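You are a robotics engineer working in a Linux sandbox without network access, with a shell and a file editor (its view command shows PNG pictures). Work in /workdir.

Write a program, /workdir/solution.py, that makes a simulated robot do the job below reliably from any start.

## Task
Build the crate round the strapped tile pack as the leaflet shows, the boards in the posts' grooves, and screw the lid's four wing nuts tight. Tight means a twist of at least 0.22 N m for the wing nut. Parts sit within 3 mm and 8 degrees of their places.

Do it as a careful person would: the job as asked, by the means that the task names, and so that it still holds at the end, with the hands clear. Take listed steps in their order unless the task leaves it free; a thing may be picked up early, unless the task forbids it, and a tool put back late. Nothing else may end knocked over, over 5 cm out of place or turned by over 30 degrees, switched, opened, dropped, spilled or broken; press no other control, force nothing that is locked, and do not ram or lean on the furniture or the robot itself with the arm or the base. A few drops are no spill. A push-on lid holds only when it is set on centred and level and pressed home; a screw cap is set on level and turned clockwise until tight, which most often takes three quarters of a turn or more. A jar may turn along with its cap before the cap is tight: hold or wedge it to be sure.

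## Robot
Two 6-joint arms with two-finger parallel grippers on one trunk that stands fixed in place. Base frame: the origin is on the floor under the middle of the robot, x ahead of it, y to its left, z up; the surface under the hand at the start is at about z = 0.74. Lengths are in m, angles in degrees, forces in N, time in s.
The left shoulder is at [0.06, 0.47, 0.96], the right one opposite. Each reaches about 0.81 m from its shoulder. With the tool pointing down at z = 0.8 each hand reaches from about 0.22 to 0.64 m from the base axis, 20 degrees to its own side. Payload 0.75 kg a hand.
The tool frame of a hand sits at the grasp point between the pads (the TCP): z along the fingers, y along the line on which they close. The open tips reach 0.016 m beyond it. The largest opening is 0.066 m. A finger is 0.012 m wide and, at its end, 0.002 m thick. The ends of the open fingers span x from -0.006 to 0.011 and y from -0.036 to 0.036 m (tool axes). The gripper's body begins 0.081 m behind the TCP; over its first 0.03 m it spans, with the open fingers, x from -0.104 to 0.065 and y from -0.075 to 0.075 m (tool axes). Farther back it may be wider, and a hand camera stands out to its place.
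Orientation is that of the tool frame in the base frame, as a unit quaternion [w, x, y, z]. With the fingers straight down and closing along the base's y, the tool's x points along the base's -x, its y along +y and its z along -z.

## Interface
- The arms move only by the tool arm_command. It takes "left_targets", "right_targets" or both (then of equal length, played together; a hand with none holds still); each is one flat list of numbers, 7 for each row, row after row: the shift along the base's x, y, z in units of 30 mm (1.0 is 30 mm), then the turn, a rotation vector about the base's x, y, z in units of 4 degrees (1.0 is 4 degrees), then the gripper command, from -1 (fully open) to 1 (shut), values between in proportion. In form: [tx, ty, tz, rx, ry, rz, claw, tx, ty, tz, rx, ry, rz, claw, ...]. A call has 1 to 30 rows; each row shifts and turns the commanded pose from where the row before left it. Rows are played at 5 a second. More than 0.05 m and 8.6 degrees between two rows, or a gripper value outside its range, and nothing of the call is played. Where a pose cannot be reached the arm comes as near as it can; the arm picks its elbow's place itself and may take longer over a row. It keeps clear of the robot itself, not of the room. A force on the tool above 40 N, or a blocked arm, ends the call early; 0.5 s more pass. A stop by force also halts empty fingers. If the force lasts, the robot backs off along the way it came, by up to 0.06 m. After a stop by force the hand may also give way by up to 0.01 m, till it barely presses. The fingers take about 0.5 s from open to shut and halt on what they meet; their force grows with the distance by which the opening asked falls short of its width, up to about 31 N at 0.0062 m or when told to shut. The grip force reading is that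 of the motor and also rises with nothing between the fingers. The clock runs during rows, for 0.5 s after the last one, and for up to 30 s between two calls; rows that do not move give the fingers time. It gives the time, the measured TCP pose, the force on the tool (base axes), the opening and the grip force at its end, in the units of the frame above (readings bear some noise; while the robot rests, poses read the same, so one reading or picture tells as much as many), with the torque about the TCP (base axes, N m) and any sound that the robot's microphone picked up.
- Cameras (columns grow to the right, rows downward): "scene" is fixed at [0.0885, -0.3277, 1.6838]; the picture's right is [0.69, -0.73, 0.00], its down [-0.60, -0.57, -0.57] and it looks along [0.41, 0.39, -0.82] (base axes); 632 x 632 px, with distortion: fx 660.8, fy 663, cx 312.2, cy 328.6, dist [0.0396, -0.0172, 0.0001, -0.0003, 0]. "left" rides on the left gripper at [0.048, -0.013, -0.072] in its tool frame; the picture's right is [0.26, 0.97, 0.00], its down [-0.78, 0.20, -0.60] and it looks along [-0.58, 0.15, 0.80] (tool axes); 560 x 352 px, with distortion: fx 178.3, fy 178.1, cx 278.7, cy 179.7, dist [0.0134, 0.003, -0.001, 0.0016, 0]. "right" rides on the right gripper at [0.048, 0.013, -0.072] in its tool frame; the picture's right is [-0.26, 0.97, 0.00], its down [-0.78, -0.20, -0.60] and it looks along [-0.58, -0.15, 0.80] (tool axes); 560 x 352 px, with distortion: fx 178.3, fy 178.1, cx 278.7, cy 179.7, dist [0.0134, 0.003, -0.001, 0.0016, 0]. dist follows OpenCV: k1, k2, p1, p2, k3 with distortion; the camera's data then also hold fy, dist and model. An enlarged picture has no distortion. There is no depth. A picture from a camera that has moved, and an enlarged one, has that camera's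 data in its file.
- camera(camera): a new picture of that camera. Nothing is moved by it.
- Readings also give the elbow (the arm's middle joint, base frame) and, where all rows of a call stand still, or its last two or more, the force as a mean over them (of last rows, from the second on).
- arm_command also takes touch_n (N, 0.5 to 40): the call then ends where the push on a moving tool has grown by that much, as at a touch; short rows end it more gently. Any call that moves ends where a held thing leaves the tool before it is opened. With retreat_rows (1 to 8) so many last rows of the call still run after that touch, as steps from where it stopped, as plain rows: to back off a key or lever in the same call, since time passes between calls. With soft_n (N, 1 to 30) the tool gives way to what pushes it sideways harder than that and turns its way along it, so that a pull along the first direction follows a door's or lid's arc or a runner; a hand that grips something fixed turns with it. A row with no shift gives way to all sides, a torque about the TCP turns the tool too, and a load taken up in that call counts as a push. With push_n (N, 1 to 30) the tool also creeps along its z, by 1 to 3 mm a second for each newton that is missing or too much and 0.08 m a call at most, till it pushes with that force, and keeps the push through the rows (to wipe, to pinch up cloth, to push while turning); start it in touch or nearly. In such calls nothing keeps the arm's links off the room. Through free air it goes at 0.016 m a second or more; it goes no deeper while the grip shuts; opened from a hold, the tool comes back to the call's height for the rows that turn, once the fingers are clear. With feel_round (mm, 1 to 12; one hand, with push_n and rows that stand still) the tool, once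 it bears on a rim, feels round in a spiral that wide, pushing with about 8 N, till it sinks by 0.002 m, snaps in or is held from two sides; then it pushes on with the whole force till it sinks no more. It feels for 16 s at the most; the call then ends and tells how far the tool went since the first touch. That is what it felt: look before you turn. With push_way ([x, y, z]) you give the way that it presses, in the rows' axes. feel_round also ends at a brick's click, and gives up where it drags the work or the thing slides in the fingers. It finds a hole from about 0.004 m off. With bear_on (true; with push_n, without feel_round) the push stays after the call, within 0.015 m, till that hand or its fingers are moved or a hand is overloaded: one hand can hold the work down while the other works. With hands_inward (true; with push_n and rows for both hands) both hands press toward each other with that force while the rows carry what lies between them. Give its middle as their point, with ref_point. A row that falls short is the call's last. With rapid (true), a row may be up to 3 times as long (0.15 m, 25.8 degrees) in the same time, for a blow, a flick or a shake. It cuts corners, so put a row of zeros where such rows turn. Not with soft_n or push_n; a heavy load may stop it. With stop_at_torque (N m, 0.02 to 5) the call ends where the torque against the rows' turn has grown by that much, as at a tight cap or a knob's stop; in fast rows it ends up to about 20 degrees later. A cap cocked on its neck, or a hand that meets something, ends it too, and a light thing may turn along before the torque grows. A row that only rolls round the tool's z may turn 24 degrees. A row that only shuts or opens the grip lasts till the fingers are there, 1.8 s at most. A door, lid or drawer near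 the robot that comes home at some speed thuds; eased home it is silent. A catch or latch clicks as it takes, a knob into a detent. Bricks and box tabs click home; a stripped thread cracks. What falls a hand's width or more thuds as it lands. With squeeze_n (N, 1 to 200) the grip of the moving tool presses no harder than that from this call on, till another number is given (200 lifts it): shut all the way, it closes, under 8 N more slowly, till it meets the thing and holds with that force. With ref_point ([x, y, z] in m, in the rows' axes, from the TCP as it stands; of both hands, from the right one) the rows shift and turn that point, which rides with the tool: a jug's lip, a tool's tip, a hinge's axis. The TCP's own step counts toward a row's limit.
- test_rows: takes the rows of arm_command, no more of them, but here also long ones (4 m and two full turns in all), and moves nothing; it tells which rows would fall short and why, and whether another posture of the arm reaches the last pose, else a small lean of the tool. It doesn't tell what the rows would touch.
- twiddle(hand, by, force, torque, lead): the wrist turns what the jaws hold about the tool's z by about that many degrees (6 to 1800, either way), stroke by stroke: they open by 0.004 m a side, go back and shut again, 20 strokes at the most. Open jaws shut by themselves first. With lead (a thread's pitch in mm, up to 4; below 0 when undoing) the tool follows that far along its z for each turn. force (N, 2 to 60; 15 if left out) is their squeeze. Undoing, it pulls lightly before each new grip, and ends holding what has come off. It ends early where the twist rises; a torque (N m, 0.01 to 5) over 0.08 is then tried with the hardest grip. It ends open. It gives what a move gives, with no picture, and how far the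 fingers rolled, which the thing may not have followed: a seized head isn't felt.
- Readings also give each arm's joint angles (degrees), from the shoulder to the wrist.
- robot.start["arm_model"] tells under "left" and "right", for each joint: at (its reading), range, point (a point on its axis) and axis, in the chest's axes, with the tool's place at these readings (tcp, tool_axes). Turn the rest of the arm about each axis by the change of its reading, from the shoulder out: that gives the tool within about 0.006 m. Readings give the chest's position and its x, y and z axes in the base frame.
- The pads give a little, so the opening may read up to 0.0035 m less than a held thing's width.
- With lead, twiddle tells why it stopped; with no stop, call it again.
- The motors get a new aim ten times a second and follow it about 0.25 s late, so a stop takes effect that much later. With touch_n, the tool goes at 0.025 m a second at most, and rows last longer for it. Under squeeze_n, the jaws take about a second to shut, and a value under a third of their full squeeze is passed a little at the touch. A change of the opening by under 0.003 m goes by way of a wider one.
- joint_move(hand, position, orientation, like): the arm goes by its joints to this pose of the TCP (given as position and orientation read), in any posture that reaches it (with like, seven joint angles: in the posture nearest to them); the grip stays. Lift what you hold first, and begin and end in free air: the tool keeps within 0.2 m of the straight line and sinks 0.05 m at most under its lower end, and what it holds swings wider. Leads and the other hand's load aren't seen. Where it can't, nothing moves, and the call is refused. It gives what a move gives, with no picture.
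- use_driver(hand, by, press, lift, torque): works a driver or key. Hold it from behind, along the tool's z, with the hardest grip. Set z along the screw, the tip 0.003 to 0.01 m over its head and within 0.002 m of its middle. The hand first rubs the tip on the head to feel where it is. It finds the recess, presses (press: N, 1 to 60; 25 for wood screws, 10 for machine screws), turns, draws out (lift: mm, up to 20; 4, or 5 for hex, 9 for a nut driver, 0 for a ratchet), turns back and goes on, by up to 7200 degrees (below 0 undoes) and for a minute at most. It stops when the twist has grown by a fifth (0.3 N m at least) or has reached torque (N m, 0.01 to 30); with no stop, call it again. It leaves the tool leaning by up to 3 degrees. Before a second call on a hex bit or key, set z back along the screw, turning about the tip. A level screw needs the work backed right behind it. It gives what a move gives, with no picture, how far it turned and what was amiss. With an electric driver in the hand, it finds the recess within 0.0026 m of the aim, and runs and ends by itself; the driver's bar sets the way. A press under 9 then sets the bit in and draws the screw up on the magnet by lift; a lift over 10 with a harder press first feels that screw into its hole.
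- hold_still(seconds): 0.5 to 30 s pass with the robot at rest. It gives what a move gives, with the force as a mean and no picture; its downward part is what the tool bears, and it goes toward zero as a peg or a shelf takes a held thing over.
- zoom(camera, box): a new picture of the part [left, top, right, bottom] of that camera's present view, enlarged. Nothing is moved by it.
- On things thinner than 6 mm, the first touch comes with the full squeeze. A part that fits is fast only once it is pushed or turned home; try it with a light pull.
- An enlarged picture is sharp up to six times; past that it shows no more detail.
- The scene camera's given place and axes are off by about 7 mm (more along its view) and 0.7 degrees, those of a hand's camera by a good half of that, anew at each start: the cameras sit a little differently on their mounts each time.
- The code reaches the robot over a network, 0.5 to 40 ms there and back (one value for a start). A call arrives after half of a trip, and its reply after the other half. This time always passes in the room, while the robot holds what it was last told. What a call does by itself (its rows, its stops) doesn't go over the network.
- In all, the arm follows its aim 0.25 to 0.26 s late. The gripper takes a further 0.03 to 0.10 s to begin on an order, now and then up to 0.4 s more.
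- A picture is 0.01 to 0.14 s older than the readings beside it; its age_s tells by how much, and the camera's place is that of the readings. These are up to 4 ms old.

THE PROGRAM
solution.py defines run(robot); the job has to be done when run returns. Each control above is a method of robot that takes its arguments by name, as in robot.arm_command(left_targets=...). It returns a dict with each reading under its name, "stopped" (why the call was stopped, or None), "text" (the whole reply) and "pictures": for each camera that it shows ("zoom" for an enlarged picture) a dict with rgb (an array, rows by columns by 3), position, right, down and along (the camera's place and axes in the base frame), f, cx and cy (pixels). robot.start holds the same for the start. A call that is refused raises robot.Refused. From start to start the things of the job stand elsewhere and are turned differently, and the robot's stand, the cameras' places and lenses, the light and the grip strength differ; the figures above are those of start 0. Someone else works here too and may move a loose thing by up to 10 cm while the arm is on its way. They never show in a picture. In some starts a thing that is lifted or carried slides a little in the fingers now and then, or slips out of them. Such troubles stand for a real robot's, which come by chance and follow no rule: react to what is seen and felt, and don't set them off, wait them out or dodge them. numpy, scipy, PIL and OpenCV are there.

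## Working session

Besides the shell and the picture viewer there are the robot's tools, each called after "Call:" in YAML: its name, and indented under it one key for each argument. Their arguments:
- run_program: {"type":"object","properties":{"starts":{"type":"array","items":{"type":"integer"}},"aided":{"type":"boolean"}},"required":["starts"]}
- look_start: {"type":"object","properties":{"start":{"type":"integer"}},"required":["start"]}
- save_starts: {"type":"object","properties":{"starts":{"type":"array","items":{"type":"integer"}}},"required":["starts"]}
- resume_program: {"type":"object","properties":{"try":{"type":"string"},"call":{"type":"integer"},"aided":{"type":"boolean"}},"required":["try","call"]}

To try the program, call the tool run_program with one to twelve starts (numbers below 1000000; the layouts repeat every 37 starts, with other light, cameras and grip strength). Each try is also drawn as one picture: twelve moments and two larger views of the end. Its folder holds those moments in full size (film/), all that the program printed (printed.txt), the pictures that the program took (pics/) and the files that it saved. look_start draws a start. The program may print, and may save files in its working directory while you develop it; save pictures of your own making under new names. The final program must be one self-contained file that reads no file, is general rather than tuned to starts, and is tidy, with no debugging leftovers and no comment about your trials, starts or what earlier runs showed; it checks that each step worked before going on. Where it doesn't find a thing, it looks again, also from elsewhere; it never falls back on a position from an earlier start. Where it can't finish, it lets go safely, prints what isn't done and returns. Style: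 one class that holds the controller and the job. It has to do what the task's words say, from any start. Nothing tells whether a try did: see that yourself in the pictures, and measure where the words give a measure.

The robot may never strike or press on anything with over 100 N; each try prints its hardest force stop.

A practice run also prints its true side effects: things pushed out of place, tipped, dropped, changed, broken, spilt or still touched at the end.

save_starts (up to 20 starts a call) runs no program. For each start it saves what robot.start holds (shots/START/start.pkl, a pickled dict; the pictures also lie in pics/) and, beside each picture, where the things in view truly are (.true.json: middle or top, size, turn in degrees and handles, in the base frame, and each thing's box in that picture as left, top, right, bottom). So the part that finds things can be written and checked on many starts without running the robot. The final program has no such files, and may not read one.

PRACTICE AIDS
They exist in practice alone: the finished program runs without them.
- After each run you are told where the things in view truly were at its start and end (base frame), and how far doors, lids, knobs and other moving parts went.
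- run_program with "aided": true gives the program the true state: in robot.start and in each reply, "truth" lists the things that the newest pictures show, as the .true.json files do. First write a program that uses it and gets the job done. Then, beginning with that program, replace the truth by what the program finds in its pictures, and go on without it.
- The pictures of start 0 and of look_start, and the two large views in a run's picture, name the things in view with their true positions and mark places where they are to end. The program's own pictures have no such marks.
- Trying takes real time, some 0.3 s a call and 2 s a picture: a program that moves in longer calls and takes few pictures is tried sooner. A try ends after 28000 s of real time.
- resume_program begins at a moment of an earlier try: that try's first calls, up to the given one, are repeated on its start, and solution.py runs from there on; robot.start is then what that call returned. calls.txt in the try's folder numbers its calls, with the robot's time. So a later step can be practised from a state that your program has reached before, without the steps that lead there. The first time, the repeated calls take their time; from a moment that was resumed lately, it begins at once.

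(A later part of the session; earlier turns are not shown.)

Call:
run_program:
  starts: [259,261,262,263,272,275,277,278,279,280,281,289]

```text
start 259: the program ran to its end; ended at 2045 s after 1387 calls; force stops 0; side effects: none; picture: runs/058_start259/film.png
truly, at the start (base frame, m): crate base middle [0.495, 0.088, 0.815], turned -89.0 degrees; strapped tile pack middle [0.549, 0.462, 0.79], turned -33.0 degrees; grooved post middle [0.455, 0.267, 0.792], turned 82.0 degrees; grooved post middle [0.348, 0.129, 0.792], turned -2.0 degrees; grooved post middle [0.674, 0.348, 0.792], turned 88.0 degrees; grooved post middle [0.503, 0.561, 0.792], turned 1.0 degrees; long side board middle [0.513, 0.277, 0.774], turned -91.0 degrees; long side board middle [0.553, 0.276, 0.774], turned -91.0 degrees; long side board middle [0.593, 0.275, 0.774], turned -91.0 degrees; long side board middle [0.633, 0.275, 0.774], turned -91.0 degrees; short side board middle [0.304, -0.133, 0.774], turned -20.0 degrees; short side board middle [0.318, -0.095, 0.774], turned -20.0 degrees; short side board middle [0.332, -0.058, 0.774], turned -20.0 degrees; short side board middle [0.346, -0.02, 0.774], turned -20.0 degrees; crate lid middle [0.53, -0.154, 0.756], turned 89.0 degrees; wing nut middle [0.361, -0.233, 0.75], turned -31.0 degrees
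truly, at the end (base frame, m): crate base middle [0.318, 0.141, 0.815], turned -89.0 degrees; strapped tile pack middle [0.318, 0.142, 0.818], turned 91.0 degrees; grooved post middle [0.373, 0.217, 0.82], turned -178.0 degrees; grooved post middle [0.374, 0.068, 0.82], turned 90.0 degrees; grooved post middle [0.264, 0.066, 0.82], turned -1.0 degrees; grooved post middle [0.263, 0.216, 0.82], turned -88.0 degrees; long side board middle [0.374, 0.143, 0.794], turned 91.0 degrees; long side board middle [0.264, 0.141, 0.794], turned 90.0 degrees; long side board middle [0.374, 0.142, 0.846], turned -89.0 degrees; long side board middle [0.264, 0.141, 0.846], turned 91.0 degrees; short side board middle [0.318, 0.216, 0.846], turned 1.0 degrees; short side board middle [0.32, 0.067, 0.794], turned -179.0 degrees; short side board middle [0.318, 0.216, 0.794], turned 1.0 degrees; short side board middle [0.319, 0.067, 0.846], turned -179.0 degrees; crate lid middle [0.319, 0.142, 0.888], turned 91.0 degrees; wing nut middle [0.262, 0.216, 0.89], turned -37.0 degrees
The crate is built. The wing nuts took twists of 0.38, 0.36, 0.45, 0.32 N m.

start 261: the program ran to its end; ended at 1965 s after 1385 calls; force stops 0; side effects: none; picture: runs/058_start261/film.png
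truly, at the start (base frame, m): crate base middle [0.513, 0.061, 0.815], turned 171.0 degrees; strapped tile pack middle [0.555, 0.365, 0.79], turned 17.0 degrees; grooved post middle [0.353, 0.069, 0.792], turned 60.0 degrees; grooved post middle [0.429, 0.456, 0.792], turned -100.0 degrees; grooved post middle [0.275, 0.117, 0.792], turned -154.0 degrees; grooved post middle [0.403, 0.276, 0.792], turned -116.0 degrees; long side board middle [0.464, 0.244, 0.774], turned -93.0 degrees; long side board middle [0.504, 0.242, 0.774], turned -93.0 degrees; long side board middle [0.544, 0.24, 0.774], turned -93.0 degrees; long side board middle [0.584, 0.238, 0.774], turned -93.0 degrees; short side board middle [0.34, -0.269, 0.774], turned 7.0 degrees; short side board middle [0.336, -0.229, 0.774], turned 7.0 degrees; short side board middle [0.331, -0.189, 0.774], turned 7.0 degrees; short side board middle [0.326, -0.15, 0.774], turned 7.0 degrees; crate lid middle [0.483, -0.151, 0.756], turned 94.0 degrees; wing nut middle [0.254, -0.203, 0.75], turned 103.0 degrees
truly, at the end (base frame, m): crate base middle [0.314, 0.031, 0.815], turned -105.0 degrees; strapped tile pack middle [0.314, 0.03, 0.818], turned -105.0 degrees; grooved post middle [0.386, 0.089, 0.82], turned 160.0 degrees; grooved post middle [0.348, -0.055, 0.82], turned 74.0 degrees; grooved post middle [0.242, -0.027, 0.82], turned -15.0 degrees; grooved post middle [0.28, 0.117, 0.82], turned -106.0 degrees; long side board middle [0.26, 0.045, 0.794], turned 76.0 degrees; long side board middle [0.367, 0.017, 0.794], turned 76.0 degrees; long side board middle [0.261, 0.045, 0.846], turned 75.0 degrees; long side board middle [0.366, 0.017, 0.846], turned -104.0 degrees; short side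 board middle [0.332, 0.104, 0.794], turned 166.0 degrees; short side board middle [0.332, 0.104, 0.846], turned 166.0 degrees; short side board middle [0.296, -0.041, 0.794], turned -14.0 degrees; short side board middle [0.296, -0.041, 0.846], turned 165.0 degrees; crate lid middle [0.316, 0.031, 0.888], turned -105.0 degrees; wing nut middle [0.349, -0.056, 0.89], turned 100.0 degrees
A step is broken off, because the nut is not where it was.
A step is broken off, because the nut is not where it was.
A step is broken off, because the nut is not where it was.
A step is broken off, because the nut has slid in the fingers.
A step is broken off, because the nut is not where it was.
A step is broken off, because the nut is not where it was.
A step is broken off, because there is no way to bring the next part into reach.
A step is broken off, because there is no way to bring the next part into reach.
A step is broken off, because there is no way to bring the next part into reach.
A step is broken off, because there is no way to bring the next part into reach.
A step is broken off, because there is no way to bring the next part into reach.
A step is broken off, because there is no way to bring the next part into reach.
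A step is broken off, because there is no way to bring the next part into reach.
Not done: the wing nuts, because there is no way to bring the next part into reach.

start 262: the program ran to its end; ended at 1967 s after 1349 calls; force stops 0; side effects: none; picture: runs/058_start262/film.png
truly, at the start (base frame, m): crate base middle [0.564, 0.071, 0.815], turned -57.0 degrees; strapped tile pack middle [0.512, 0.395, 0.79], turned -16.0 degrees; grooved post middle [0.331, 0.03, 0.792], turned -122.0 degrees; grooved post middle [0.67, 0.274, 0.792], turned -17.0 degrees; grooved post middle [0.613, 0.466, 0.792], turned 151.0 degrees; grooved post middle [0.761, 0.374, 0.792], turned -89.0 degrees; long side board middle [0.492, 0.283, 0.774], turned -89.0 degrees; long side board middle [0.532, 0.283, 0.774], turned -89.0 degrees; long side board middle [0.572, 0.284, 0.774], turned -89.0 degrees; long side board middle [0.612, 0.285, 0.774], turned -89.0 degrees; short side board middle [0.389, -0.279, 0.774], turned 20.0 degrees; short side board middle [0.375, -0.242, 0.774], turned 20.0 degrees; short side board middle [0.361, -0.204, 0.774], turned 20.0 degrees; short side board middle [0.348, -0.167, 0.774], turned 20.0 degrees; crate lid middle [0.617, -0.219, 0.756], turned 98.0 degrees; wing nut middle [0.399, -0.045, 0.75], turned 144.0 degrees
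truly, at the end (base frame, m): crate base middle [0.353, 0.002, 0.815], turned -93.0 degrees; strapped tile pack middle [0.354, 0.001, 0.818], turned -93.0 degrees; grooved post middle [0.302, 0.08, 0.82], turned -93.0 degrees; grooved post middle [0.294, -0.07, 0.82], turned -4.0 degrees; grooved post middle [0.412, 0.074, 0.82], turned 179.0 degrees; grooved post middle [0.404, -0.076, 0.82], turned 87.0 degrees; long side board middle [0.298, 0.005, 0.846], turned 87.0 degrees; long side board middle [0.408, -0.001, 0.794], turned 87.0 degrees; long side board middle [0.298, 0.005, 0.794], turned 87.0 degrees; long side board middle [0.408, -0.001, 0.846], turned -93.0 degrees; short side board middle [0.357, 0.077, 0.794], turned -3.0 degrees; short side board middle [0.357, 0.077, 0.846], turned -3.0 degrees; short side board middle [0.35, -0.073, 0.846], turned -3.0 degrees; short side board middle [0.349, -0.073, 0.794], turned -3.0 degrees; crate lid middle [0.353, 0.001, 0.888], turned 87.0 degrees; wing nut middle [0.404, -0.076, 0.89], turned -83.0 degrees
The crate is built. The wing nuts took twists of 0.34, 0.35, 0.34, 0.45 N m.

start 263: the program ran to its end; ended at 2468 s after 1722 calls; force stops 0; side effects: none; picture: runs/058_start263/film.png
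truly, at the start (base frame, m): crate base middle [0.601, 0.061, 0.815], turned -89.0 degrees; strapped tile pack middle [0.554, 0.482, 0.79], turned 1.0 degrees; grooved post middle [0.683, 0.257, 0.792], turned 146.0 degrees; grooved post middle [0.478, 0.036, 0.792], turned -11.0 degrees; grooved post middle [0.382, 0.142, 0.792], turned 43.0 degrees; grooved post middle [0.361, 0.326, 0.792], turned -13.0 degrees; long side board middle [0.501, 0.317, 0.774], turned -113.0 degrees; long side board middle [0.538, 0.301, 0.774], turned -113.0 degrees; long side board middle [0.575, 0.286, 0.774], turned -113.0 degrees; long side board middle [0.612, 0.27, 0.774], turned -113.0 degrees; short side board middle [0.377, -0.173, 0.774], turned 12.0 degrees; short side board middle [0.369, -0.134, 0.774], turned 12.0 degrees; short side board middle [0.36, -0.095, 0.774], turned 12.0 degrees; short side board middle [0.352, -0.056, 0.774], turned 12.0 degrees; crate lid middle [0.56, -0.195, 0.756], turned -105.0 degrees; wing nut middle [0.676, -0.439, 0.75], turned 18.0 degrees
truly, at the end (base frame, m): crate base middle [0.338, 0.157, 0.815], turned -92.0 degrees; strapped tile pack middle [0.339, 0.156, 0.818], turned -92.0 degrees; grooved post middle [0.39, 0.08, 0.82], turned 89.0 degrees; grooved post middle [0.285, 0.233, 0.82], turned -92.0 degrees; grooved post middle [0.395, 0.23, 0.82], turned 177.0 degrees; grooved post middle [0.282, 0.083, 0.82], turned -1.0 degrees; long side board middle [0.392, 0.155, 0.794], turned 89.0 degrees; long side board middle [0.283, 0.159, 0.794], turned 89.0 degrees; long side board middle [0.283, 0.158, 0.846], turned -91.0 degrees; long side board middle [0.392, 0.155, 0.846], turned -91.0 degrees; short side board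 middle [0.336, 0.082, 0.794], turned -2.0 degrees; short side board middle [0.34, 0.232, 0.794], turned -1.0 degrees; short side board middle [0.336, 0.082, 0.846], turned 178.0 degrees; short side board middle [0.339, 0.232, 0.846], turned 179.0 degrees; crate lid middle [0.337, 0.156, 0.888], turned -92.0 degrees; wing nut middle [0.285, 0.233, 0.89], turned -174.0 degrees
A step is broken off, because the nut has slid in the fingers.
A step is broken off, because the nut is not where it was.
A step is broken off, because the nut has slid in the fingers.
The crate is built. The wing nuts took twists of 0.34, 0.39, 0.36, 0.39 N m.

start 272: the program ran to its end; ended at 1994 s after 1431 calls; force stops 0; side effects: none; picture: runs/058_start272/film.png
truly, at the start (base frame, m): crate base middle [0.329, 0.063, 0.815], turned -2.0 degrees; strapped tile pack middle [0.473, 0.458, 0.79], turned 27.0 degrees; grooved post middle [0.271, 0.513, 0.792], turned 171.0 degrees; grooved post middle [0.544, 0.117, 0.792], turned -75.0 degrees; grooved post middle [0.603, 0.518, 0.792], turned -11.0 degrees; grooved post middle [0.337, 0.328, 0.792], turned 61.0 degrees; long side board middle [0.416, 0.316, 0.774], turned -89.0 degrees; long side board middle [0.456, 0.317, 0.774], turned -89.0 degrees; long side board middle [0.496, 0.318, 0.774], turned -89.0 degrees; long side board middle [0.536, 0.319, 0.774], turned -89.0 degrees; short side board middle [0.291, -0.231, 0.774], turned 4.0 degrees; short side board middle [0.288, -0.191, 0.774], turned 4.0 degrees; short side board middle [0.286, -0.151, 0.774], turned 4.0 degrees; short side board middle [0.283, -0.111, 0.774], turned 4.0 degrees; crate lid middle [0.482, -0.165, 0.756], turned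 -95.0 degrees; wing nut middle [0.602, -0.218, 0.75], turned -70.0 degrees
truly, at the end (base frame, m): crate base middle [0.299, 0.012, 0.815], turned -3.0 degrees; strapped tile pack middle [0.299, 0.013, 0.818], turned 177.0 degrees; grooved post middle [0.377, 0.062, 0.82], turned 177.0 degrees; grooved post middle [0.37, -0.046, 0.82], turned 88.0 degrees; grooved post middle [0.227, 0.07, 0.82], turned -98.0 degrees; grooved post middle [0.222, -0.038, 0.82], turned 0.0 degrees; long side board middle [0.296, -0.042, 0.846], turned 176.0 degrees; long side board middle [0.303, 0.066, 0.846], turned 178.0 degrees; long side board middle [0.296, -0.042, 0.794], turned 176.0 degrees; long side board middle [0.303, 0.066, 0.794], turned 177.0 degrees; short side board middle [0.224, 0.016, 0.846], turned 87.0 degrees; short side board middle [0.224, 0.016, 0.794], turned 87.0 degrees; crate lid middle [0.298, 0.011, 0.888], turned -3.0 degrees; wing nut middle [0.221, -0.039, 0.89], turned 78.0 degrees; wing nut middle [0.371, -0.047, 0.89], turned -112.0 degrees; wing nut middle [0.377, 0.063, 0.89], turned 138.0 degrees
A step is broken off, because the nut is not where it was.
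The crate is built. The wing nuts took twists of 0.36, 0.34, 0.43, 0.39 N m.

start 275: the program ran to its end; ended at 2128 s after 1463 calls; force stops 0; side effects: none; picture: runs/058_start275/film.png
truly, at the start (base frame, m): crate base middle [0.416, 0.108, 0.815], turned -3.0 degrees; strapped tile pack middle [0.458, 0.456, 0.79], turned 27.0 degrees; grooved post middle [0.333, 0.253, 0.792], turned 105.0 degrees; grooved post middle [0.479, 0.565, 0.792], turned -137.0 degrees; grooved post middle [0.288, 0.319, 0.792], turned 15.0 degrees; grooved post middle [0.29, 0.472, 0.792], turned 100.0 degrees; long side board middle [0.438, 0.312, 0.774], turned -106.0 degrees; long side board middle [0.477, 0.301, 0.774], turned -106.0 degrees; long side board middle [0.515, 0.29, 0.774], turned -106.0 degrees; long side board middle [0.554, 0.279, 0.774], turned -106.0 degrees; short side board middle [0.285, -0.195, 0.774], turned 0.0 degrees; short side board middle [0.285, -0.155, 0.774], turned 0.0 degrees; short side board middle [0.285, -0.115, 0.774], turned 0.0 degrees; short side board middle [0.285, -0.075, 0.774], turned 0.0 degrees; crate lid middle [0.486, -0.115, 0.756], turned 178.0 degrees; wing nut middle [0.264, 0.108, 0.75], turned 20.0 degrees
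truly, at the end (base frame, m): crate base middle [0.317, 0.129, 0.815], turned 2.0 degrees; strapped tile pack middle [0.317, 0.129, 0.818], turned -178.0 degrees; grooved post middle [0.39, 0.186, 0.82], turned -176.0 degrees; grooved post middle [0.244, 0.072, 0.82], turned 3.0 degrees; grooved post middle [0.241, 0.181, 0.82], turned -89.0 degrees; grooved post middle [0.394, 0.076, 0.82], turned 89.0 degrees; long side board middle [0.315, 0.183, 0.794], turned 2.0 degrees; long side board middle [0.319, 0.074, 0.794], turned 2.0 degrees; long side board middle [0.319, 0.074, 0.846], turned 2.0 degrees; long side board middle [0.316, 0.183, 0.846], turned 2.0 degrees; short side board middle [0.242, 0.126, 0.794], turned 92.0 degrees; short side board middle [0.393, 0.131, 0.794], turned 92.0 degrees; crate lid middle [0.317, 0.13, 0.888], turned 2.0 degrees; wing nut middle [0.39, 0.186, 0.89], turned 145.0 degrees; wing nut middle [0.24, 0.181, 0.89], turned -50.0 degrees; wing nut middle [0.394, 0.076, 0.89], turned -29.0 degrees
The crate is built. The wing nuts took twists of 0.34, 0.34, 0.34, 0.35 N m.

start 277: the program ran to its end; ended at 1937 s after 1351 calls; force stops 0; side effects: none; picture: runs/058_start277/film.png
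truly, at the start (base frame, m): crate base middle [0.37, -0.001, 0.815], turned 141.0 degrees; strapped tile pack middle [0.515, 0.348, 0.79], turned -22.0 degrees; grooved post middle [0.601, 0.117, 0.792], turned 133.0 degrees; grooved post middle [0.376, 0.399, 0.792], turned 60.0 degrees; grooved post middle [0.26, 0.18, 0.792], turned -40.0 degrees; grooved post middle [0.473, 0.443, 0.792], turned 25.0 degrees; long side board middle [0.372, 0.24, 0.774], turned -100.0 degrees; long side board middle [0.411, 0.233, 0.774], turned -100.0 degrees; long side board middle [0.451, 0.226, 0.774], turned -100.0 degrees; long side board middle [0.49, 0.219, 0.774], turned -100.0 degrees; short side board middle [0.272, -0.289, 0.774], turned -25.0 degrees; short side board middle [0.289, -0.252, 0.774], turned -25.0 degrees; short side board middle [0.306, -0.216, 0.774], turned -25.0 degrees; short side board middle [0.322, -0.179, 0.774], turned -25.0 degrees; crate lid middle [0.465, -0.25, 0.756], turned -94.0 degrees; wing nut middle [0.353, -0.465, 0.75], turned -174.0 degrees
truly, at the end (base frame, m): crate base middle [0.32, -0.004, 0.815], turned 91.0 degrees; strapped tile pack middle [0.321, -0.005, 0.818], turned -89.0 degrees; grooved post middle [0.376, -0.078, 0.82], turned 92.0 degrees; grooved post middle [0.265, 0.069, 0.82], turned -89.0 degrees; grooved post middle [0.374, 0.071, 0.82], turned -176.0 degrees; grooved post middle [0.267, -0.08, 0.82], turned 2.0 degrees; long side board middle [0.265, -0.005, 0.794], turned 90.0 degrees; long side board middle [0.375, -0.003, 0.846], turned 91.0 degrees; long side board middle [0.265, -0.005, 0.846], turned 91.0 degrees; long side board middle [0.375, -0.004, 0.794], turned 90.0 degrees; short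 side board middle [0.319, 0.07, 0.846], turned -179.0 degrees; short side board middle [0.321, -0.079, 0.846], turned 0.0 degrees; short side board middle [0.319, 0.07, 0.794], turned 1.0 degrees; short side board middle [0.321, -0.079, 0.794], turned 0.0 degrees; crate lid middle [0.319, -0.005, 0.888], turned -89.0 degrees; wing nut middle [0.374, 0.072, 0.89], turned -34.0 degrees
A step is broken off, because the nut is not where it was.
The crate is built. The wing nuts took twists of 0.38, 0.33, 0.32, 0.34 N m.

start 278: the program ran to its end; ended at 2177 s after 1511 calls; force stops 0; side effects: none; picture: runs/058_start278/film.png
truly, at the start (base frame, m): crate base middle [0.448, 0.01, 0.815], turned -68.0 degrees; strapped tile pack middle [0.47, 0.369, 0.79], turned -38.0 degrees; grooved post middle [0.278, 0.0, 0.792], turned -62.0 degrees; grooved post middle [0.378, 0.435, 0.792], turned -91.0 degrees; grooved post middle [0.664, 0.399, 0.792], turned -19.0 degrees; grooved post middle [0.587, 0.271, 0.792], turned 74.0 degrees; long side board middle [0.346, 0.268, 0.774], turned -107.0 degrees; long side board middle [0.384, 0.256, 0.774], turned -107.0 degrees; long side board middle [0.422, 0.244, 0.774], turned -107.0 degrees; long side board middle [0.46, 0.232, 0.774], turned -107.0 degrees; short side board middle [0.273, -0.286, 0.774], turned -5.0 degrees; short side board middle [0.277, -0.246, 0.774], turned -5.0 degrees; short side board middle [0.28, -0.206, 0.774], turned -5.0 degrees; short side board middle [0.283, -0.166, 0.774], turned -5.0 degrees; crate lid middle [0.518, -0.257, 0.756], turned -161.0 degrees; wing nut middle [0.465, -0.466, 0.75], turned 155.0 degrees
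truly, at the end (base frame, m): crate base middle [0.332, 0.008, 0.815], turned -94.0 degrees; strapped tile pack middle [0.333, 0.008, 0.818], turned 86.0 degrees; grooved post middle [0.283, 0.087, 0.82], turned -94.0 degrees; grooved post middle [0.393, 0.079, 0.82], turned 178.0 degrees; grooved post middle [0.381, -0.071, 0.82], turned 85.0 degrees; grooved post middle [0.273, -0.062, 0.82], turned 0.0 degrees; long side board middle [0.387, 0.004, 0.846], turned 86.0 degrees; long side board middle [0.277, 0.013, 0.846], turned 86.0 degrees; long side board middle [0.387, 0.004, 0.794], turned 86.0 degrees; long side board middle [0.277, 0.012, 0.794], turned 86.0 degrees; short side board middle [0.338, 0.083, 0.794], turned 175.0 degrees; short side board middle [0.338, 0.083, 0.846], turned 175.0 degrees; short side board middle [0.327, -0.066, 0.846], turned -5.0 degrees; short side board middle [0.327, -0.066, 0.794], turned -5.0 degrees; crate lid middle [0.332, 0.007, 0.888], turned 86.0 degrees; wing nut middle [0.392, 0.079, 0.89], turned 128.0 degrees
A step is broken off, because the nut has slid in the fingers.
A step is broken off, because the nut has slid in the fingers.
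The crate is built. The wing nuts took twists of 0.41, 0.40, 0.32, 0.33 N m.

start 279: the program ran to its end; ended at 1882 s after 1349 calls; force stops 0; side effects: none; picture: runs/058_start279/film.png
truly, at the start (base frame, m): crate base middle [0.483, -0.06, 0.815], turned 6.0 degrees; strapped tile pack middle [0.581, 0.302, 0.79], turned 23.0 degrees; grooved post middle [0.377, 0.278, 0.792], turned 2.0 degrees; grooved post middle [0.637, 0.056, 0.792], turned 41.0 degrees; grooved post middle [0.295, 0.004, 0.792], turned 78.0 degrees; grooved post middle [0.457, 0.368, 0.792], turned -123.0 degrees; long side board middle [0.414, 0.166, 0.774], turned -91.0 degrees; long side board middle [0.454, 0.165, 0.774], turned -91.0 degrees; long side board middle [0.494, 0.164, 0.774], turned -91.0 degrees; long side board middle [0.534, 0.163, 0.774], turned -91.0 degrees; short side board middle [0.295, -0.308, 0.774], turned -21.0 degrees; short side board middle [0.309, -0.271, 0.774], turned -21.0 degrees; short side board middle [0.323, -0.233, 0.774], turned -21.0 degrees; short side board middle [0.337, -0.196, 0.774], turned -21.0 degrees; crate lid middle [0.654, -0.356, 0.756], turned -176.0 degrees; wing nut middle [0.448, -0.214, 0.75], turned -135.0 degrees
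truly, at the end (base frame, m): crate base middle [0.324, -0.013, 0.815], turned 2.0 degrees; strapped tile pack middle [0.325, -0.012, 0.818], turned 2.0 degrees; grooved post middle [0.247, 0.039, 0.82], turned -85.0 degrees; grooved post middle [0.401, -0.065, 0.82], turned 93.0 degrees; grooved post middle [0.251, -0.071, 0.82], turned 3.0 degrees; grooved post middle [0.396, 0.045, 0.82], turned -179.0 degrees; long side board middle [0.322, 0.043, 0.794], turned -178.0 degrees; long side board middle [0.326, -0.068, 0.794], turned -178.0 degrees; long side board middle [0.322, 0.043, 0.846], turned -178.0 degrees; long side board middle [0.326, -0.069, 0.846], turned 2.0 degrees; short side board middle [0.249, -0.017, 0.846], turned 91.0 degrees; short side board middle [0.399, -0.009, 0.794], turned -88.0 degrees; short side board middle [0.249, -0.016, 0.794], turned 91.0 degrees; crate lid middle [0.324, -0.013, 0.888], turned -177.0 degrees; wing nut middle [0.401, -0.065, 0.89], turned -79.0 degrees; wing nut middle [0.252, -0.071, 0.89], turned 116.0 degrees
A step is broken off, because the nut has slid in the fingers.
A step is broken off, because the nut has slipped out of the fingers.
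A step is broken off, because the nut is cocked between the fingers.
The crate is built. The wing nuts took twists of 0.33, 0.37, 0.34, 0.38 N m.

start 280: the program ran to its end; ended at 2078 s after 1463 calls; force stops 0; side effects: none; picture: runs/058_start280/film.png
truly, at the start (base frame, m): crate base middle [0.541, -0.067, 0.815], turned -172.0 degrees; strapped tile pack middle [0.498, 0.304, 0.79], turned 13.0 degrees; grooved post middle [0.439, 0.077, 0.792], turned -133.0 degrees; grooved post middle [0.379, 0.298, 0.792], turned 159.0 degrees; grooved post middle [0.296, -0.043, 0.792], turned -61.0 degrees; grooved post middle [0.355, 0.227, 0.792], turned -65.0 degrees; long side board middle [0.525, 0.123, 0.774], turned -68.0 degrees; long side board middle [0.562, 0.138, 0.774], turned -68.0 degrees; long side board middle [0.599, 0.153, 0.774], turned -68.0 degrees; long side board middle [0.636, 0.168, 0.774], turned -68.0 degrees; short side board middle [0.319, -0.225, 0.774], turned 7.0 degrees; short side board middle [0.314, -0.185, 0.774], turned 7.0 degrees; short side board middle [0.309, -0.145, 0.774], turned 7.0 degrees; short side board middle [0.304, -0.105, 0.774], turned 7.0 degrees; crate lid middle [0.484, -0.292, 0.756], turned -100.0 degrees; wing nut middle [0.267, -0.443, 0.75], turned 99.0 degrees
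truly, at the end (base frame, m): crate base middle [0.333, 0.021, 0.815], turned 167.0 degrees; strapped tile pack middle [0.334, 0.021, 0.818], turned 167.0 degrees; grooved post middle [0.272, 0.091, 0.82], turned -106.0 degrees; grooved post middle [0.418, 0.058, 0.82], turned 166.0 degrees; grooved post middle [0.394, -0.05, 0.82], turned 75.0 degrees; grooved post middle [0.248, -0.016, 0.82], turned -11.0 degrees; long side board middle [0.344, 0.074, 0.794], turned 168.0 degrees; long side board middle [0.32, -0.032, 0.794], turned -13.0 degrees; long side board middle [0.345, 0.074, 0.846], turned 168.0 degrees; long side board middle [0.321, -0.032, 0.846], turned -13.0 degrees; short side board middle [0.259, 0.037, 0.846], turned 77.0 degrees; short side board middle [0.406, 0.003, 0.794], turned -102.0 degrees; short side board middle [0.259, 0.038, 0.794], turned 77.0 degrees; short side board middle [0.406, 0.004, 0.846], turned -102.0 degrees; crate lid middle [0.333, 0.02, 0.888], turned -13.0 degrees; wing nut middle [0.247, -0.016, 0.89], turned -110.0 degrees
A step is broken off, because the long board has slid in the fingers.
A step is broken off, because the lid is not where it was.
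A step is broken off, because the lid has slipped out of the fingers.
A step is broken off, because the nut has slid in the fingers.
The crate is built. The wing nuts took twists of 0.34, 0.39, 0.32, 0.33 N m.

start 281: the program ran to its end; ended at 2103 s after 1467 calls; force stops 0; side effects: none; picture: runs/058_start281/film.png
truly, at the start (base frame, m): crate base middle [0.472, 0.01, 0.815], turned -110.0 degrees; strapped tile pack middle [0.508, 0.391, 0.79], turned -5.0 degrees; grooved post middle [0.437, 0.174, 0.792], turned 105.0 degrees; grooved post middle [0.667, 0.088, 0.792], turned -150.0 degrees; grooved post middle [0.34, 0.344, 0.792], turned 83.0 degrees; grooved post middle [0.426, 0.225, 0.792], turned -179.0 degrees; long side board middle [0.533, 0.225, 0.774], turned -89.0 degrees; long side board middle [0.573, 0.225, 0.774], turned -89.0 degrees; long side board middle [0.613, 0.226, 0.774], turned -89.0 degrees; long side board middle [0.653, 0.227, 0.774], turned -89.0 degrees; short side board middle [0.41, -0.281, 0.774], turned 2.0 degrees; short side board middle [0.409, -0.241, 0.774], turned 2.0 degrees; short side board middle [0.407, -0.201, 0.774], turned 2.0 degrees; short side board middle [0.406, -0.161, 0.774], turned 2.0 degrees; crate lid middle [0.574, -0.235, 0.756], turned -84.0 degrees; wing nut middle [0.606, -0.445, 0.75], turned 2.0 degrees
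truly, at the end (base frame, m): crate base middle [0.364, 0.002, 0.815], turned -91.0 degrees; strapped tile pack middle [0.365, 0.001, 0.818], turned -91.0 degrees; grooved post middle [0.311, 0.079, 0.82], turned -91.0 degrees; grooved post middle [0.417, -0.075, 0.82], turned 89.0 degrees; grooved post middle [0.307, -0.072, 0.82], turned -1.0 degrees; grooved post middle [0.42, 0.075, 0.82], turned -178.0 degrees; long side board middle [0.31, 0.004, 0.794], turned 88.0 degrees; long side board middle [0.419, -0.001, 0.794], turned -92.0 degrees; long side board middle [0.309, 0.003, 0.846], turned -92.0 degrees; long side board middle [0.419, 0.0, 0.846], turned -92.0 degrees; short side board middle [0.362, -0.073, 0.846], turned -2.0 degrees; short side board middle [0.366, 0.076, 0.794], turned -3.0 degrees; short side board middle [0.362, -0.074, 0.794], turned -2.0 degrees; short side board middle [0.366, 0.076, 0.846], turned -3.0 degrees; crate lid middle [0.363, 0.001, 0.888], turned -91.0 degrees; wing nut middle [0.307, -0.072, 0.89], turned -113.0 degrees
The crate is built. The wing nuts took twists of 0.33, 0.35, 0.32, 0.35 N m.

start 289: the program ran to its end; ended at 2249 s after 1592 calls; force stops 0; side effects: none; picture: runs/058_start289/film.png
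truly, at the start (base frame, m): crate base middle [0.573, -0.012, 0.815], turned -80.0 degrees; strapped tile pack middle [0.594, 0.428, 0.79], turned 23.0 degrees; grooved post middle [0.356, 0.191, 0.792], turned 10.0 degrees; grooved post middle [0.303, 0.046, 0.792], turned 86.0 degrees; grooved post middle [0.432, 0.119, 0.792], turned 2.0 degrees; grooved post middle [0.429, 0.45, 0.792], turned -174.0 degrees; long side board middle [0.573, 0.238, 0.774], turned -72.0 degrees; long side board middle [0.611, 0.25, 0.774], turned -72.0 degrees; long side board middle [0.649, 0.263, 0.774], turned -72.0 degrees; long side board middle [0.687, 0.275, 0.774], turned -72.0 degrees; short side board middle [0.362, -0.322, 0.774], turned 2.0 degrees; short side board middle [0.36, -0.282, 0.774], turned 2.0 degrees; short side board middle [0.358, -0.242, 0.774], turned 2.0 degrees; short side board middle [0.357, -0.202, 0.774], turned 2.0 degrees; crate lid middle [0.516, -0.315, 0.756], turned 94.0 degrees; wing nut middle [0.626, -0.172, 0.75], turned -124.0 degrees
truly, at the end (base frame, m): crate base middle [0.366, -0.005, 0.815], turned -92.0 degrees; strapped tile pack middle [0.367, -0.006, 0.818], turned -92.0 degrees; grooved post middle [0.315, 0.072, 0.82], turned -92.0 degrees; grooved post middle [0.424, 0.068, 0.82], turned 175.0 degrees; grooved post middle [0.419, -0.082, 0.82], turned 89.0 degrees; grooved post middle [0.309, -0.078, 0.82], turned -4.0 degrees; long side board middle [0.312, -0.003, 0.794], turned -92.0 degrees; long side board middle [0.421, -0.008, 0.794], turned -92.0 degrees; long side board middle [0.312, -0.002, 0.846], turned -92.0 degrees; long side board middle [0.421, -0.008, 0.846], turned -92.0 degrees; short side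 board middle [0.364, -0.081, 0.846], turned 178.0 degrees; short side board middle [0.369, 0.07, 0.794], turned 178.0 degrees; short side board middle [0.364, -0.081, 0.794], turned -2.0 degrees; crate lid middle [0.366, -0.006, 0.888], turned -92.0 degrees; wing nut middle [0.424, 0.068, 0.89], turned -41.0 degrees; wing nut middle [0.419, -0.082, 0.89], turned -92.0 degrees
A step is broken off, because the short board has slid in the fingers.
The crate is built. The wing nuts took twists of 0.38, 0.37, 0.36, 0.35 N m.
```

```bash
cd /workdir; cp solution.py final_058.py; cd runs/058_start261; ls; ls pics | wc -l; ls pics | tail -4; ls film; tail -3 calls.txt; cat printed.txt | head -5
```

```text
calls.txt
film
film.png
pics
printed.txt
solution.py
1098
977_zoom.json
977_zoom.png
978_zoom.json
978_zoom.png
00_0s.png
01_52s.png
02_99s.png
03_168s.png
04_268s.png
05_425s.png
06_700s.png
07_864s.png
08_1067s.png
09_1313s.png
10_1622s.png
11_1965s.png
1383 1960.1 s arm_command
1384 1960.8 s joint_move
1385 1964.8 s arm_command
A step is broken off, because the nut is not where it was.
A step is broken off, because the nut is not where it was.
A step is broken off, because the nut is not where it was.
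A step is broken off, because the nut has slid in the fingers.
A step is broken off, because the nut is not where it was.
```

View /workdir/runs/058_start261/film.png

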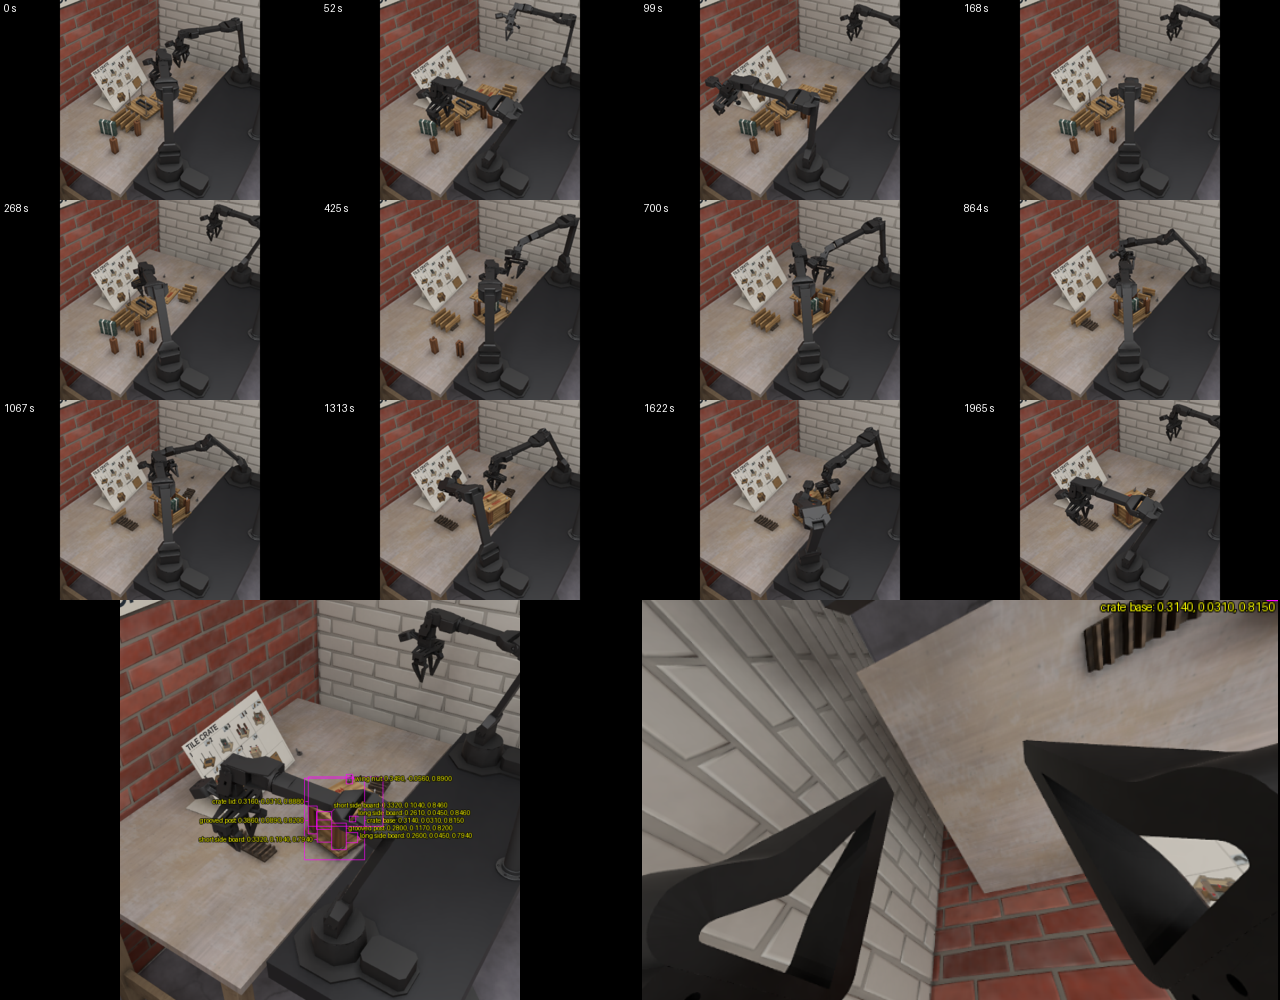

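```bash
cd /workdir; ls runs | tail -15; ls runs/058_start261; cat runs/058_start261/printed.txt | tail -40; cmp solution.py final_058.py && echo same
```

```text
057_start248
057_start251
057_start252
058_start259
058_start261
058_start262
058_start263
058_start272
058_start275
058_start277
058_start278
058_start279
058_start280
058_start281
058_start289
calls.txt
film
film.png
pics
printed.txt
solution.py
A step is broken off, because the nut is not where it was.
A step is broken off, because the nut is not where it was.
A step is broken off, because the nut is not where it was.
A step is broken off, because the nut has slid in the fingers.
A step is broken off, because the nut is not where it was.
A step is broken off, because the nut is not where it was.
A step is broken off, because there is no way to bring the next part into reach.
A step is broken off, because there is no way to bring the next part into reach.
A step is broken off, because there is no way to bring the next part into reach.
A step is broken off, because there is no way to bring the next part into reach.
A step is broken off, because there is no way to bring the next part into reach.
A step is broken off, because there is no way to bring the next part into reach.
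A step is broken off, because there is no way to bring the next part into reach.
Not done: the wing nuts, because there is no way to bring the next part into reach.
same
```

```bash
cd /workdir; wc -l runs/058_start261/calls.txt; tail -80 runs/058_start261/calls.txt | cut -c1-220; ls runs/058_start261/pics | tail -30
```

```text
1385 runs/058_start261/calls.txt
1306 1828.5 s arm_command
1307 1830.2 s arm_command
1308 1830.9 s arm_command
1309 1831.8 s arm_command
1310 1835.2 s arm_command
1311 1836.1 s arm_command
1312 1838.8 s arm_command
1313 1840.5 s arm_command
1314 1841.3 s arm_command
1315 1842.2 s arm_command
1316 1845.5 s arm_command
1317 1846.4 s arm_command
1318 1849.1 s arm_command
1319 1850.9 s arm_command
1320 1851.6 s arm_command
1321 1852.5 s arm_command
1322 1855.8 s arm_command
1323 1856.8 s arm_command
1324 1859.7 s arm_command
1325 1861.4 s arm_command
1326 1862.3 s arm_command
1327 1863.2 s arm_command
1328 1866.5 s arm_command
1329 1867.5 s arm_command
1330 1870.2 s arm_command
1331 1871.9 s arm_command
1332 1872.6 s arm_command
1333 1873.6 s arm_command
1334 1876.9 s arm_command
1335 1877.8 s arm_command
1336 1880.5 s arm_command
1337 1882.2 s arm_command
1338 1883.0 s arm_command
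1339 1883.9 s arm_command
1340 1887.2 s arm_command
1341 1888.1 s arm_command
1342 1890.9 s arm_command
1343 1892.6 s arm_command
1344 1893.3 s arm_command
1345 1894.2 s arm_command
1346 1901.6 s arm_command
1347 1909.3 s arm_command
1348 1910.2 s arm_command
1349 1912.9 s arm_command
1350 1914.7 s arm_command
1351 1915.4 s arm_command
1352 1916.3 s arm_command
1353 1923.1 s arm_command
1354 1924.1 s arm_command
1355 1924.8 s joint_move
1356 1925.5 s arm_command
1357 1927.2 s arm_command
1358 1928.0 s arm_command
1359 1928.9 s arm_command
1360 1929.6 s arm_command
1361 1930.5 s arm_command
1362 1931.4 s arm_command
1363 1932.4 s arm_command
1364 1933.1 s arm_command
1365 1933.8 s arm_command
1366 1934.5 s arm_command
1367 1935.4 s arm_command
1368 1936.2 s arm_command
1369 1937.1 s arm_command
1370 1937.8 s arm_command
1371 1938.5 s arm_command
1372 1939.2 s arm_command
1373 1940.0 s arm_command
1374 1941.2 s arm_command
1375 1941.9 s arm_command
1376 1942.6 s arm_command
1377 1943.5 s arm_command
1378 1945.3 s arm_command
1379 1945.3 s zoom
1380 1945.3 s zoom
1381 1945.4 s zoom
1382 1945.4 s zoom
1383 1960.1 s arm_command
1384 1960.8 s joint_move
1385 1964.8 s arm_command
951_zoom.json
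951_zoom.png
955_zoom.json
955_zoom.png
959_zoom.json
959_zoom.png
962_zoom.json
962_zoom.png
963_zoom.json
963_zoom.png
964_zoom.json
964_zoom.png
965_zoom.json
965_zoom.png
970_zoom.json
970_zoom.png
971_zoom.json
971_zoom.png
972_zoom.json
972_zoom.png
973_zoom.json
973_zoom.png
975_zoom.json
975_zoom.png
976_zoom.json
976_zoom.png
977_zoom.json
977_zoom.png
978_zoom.json
978_zoom.png
```

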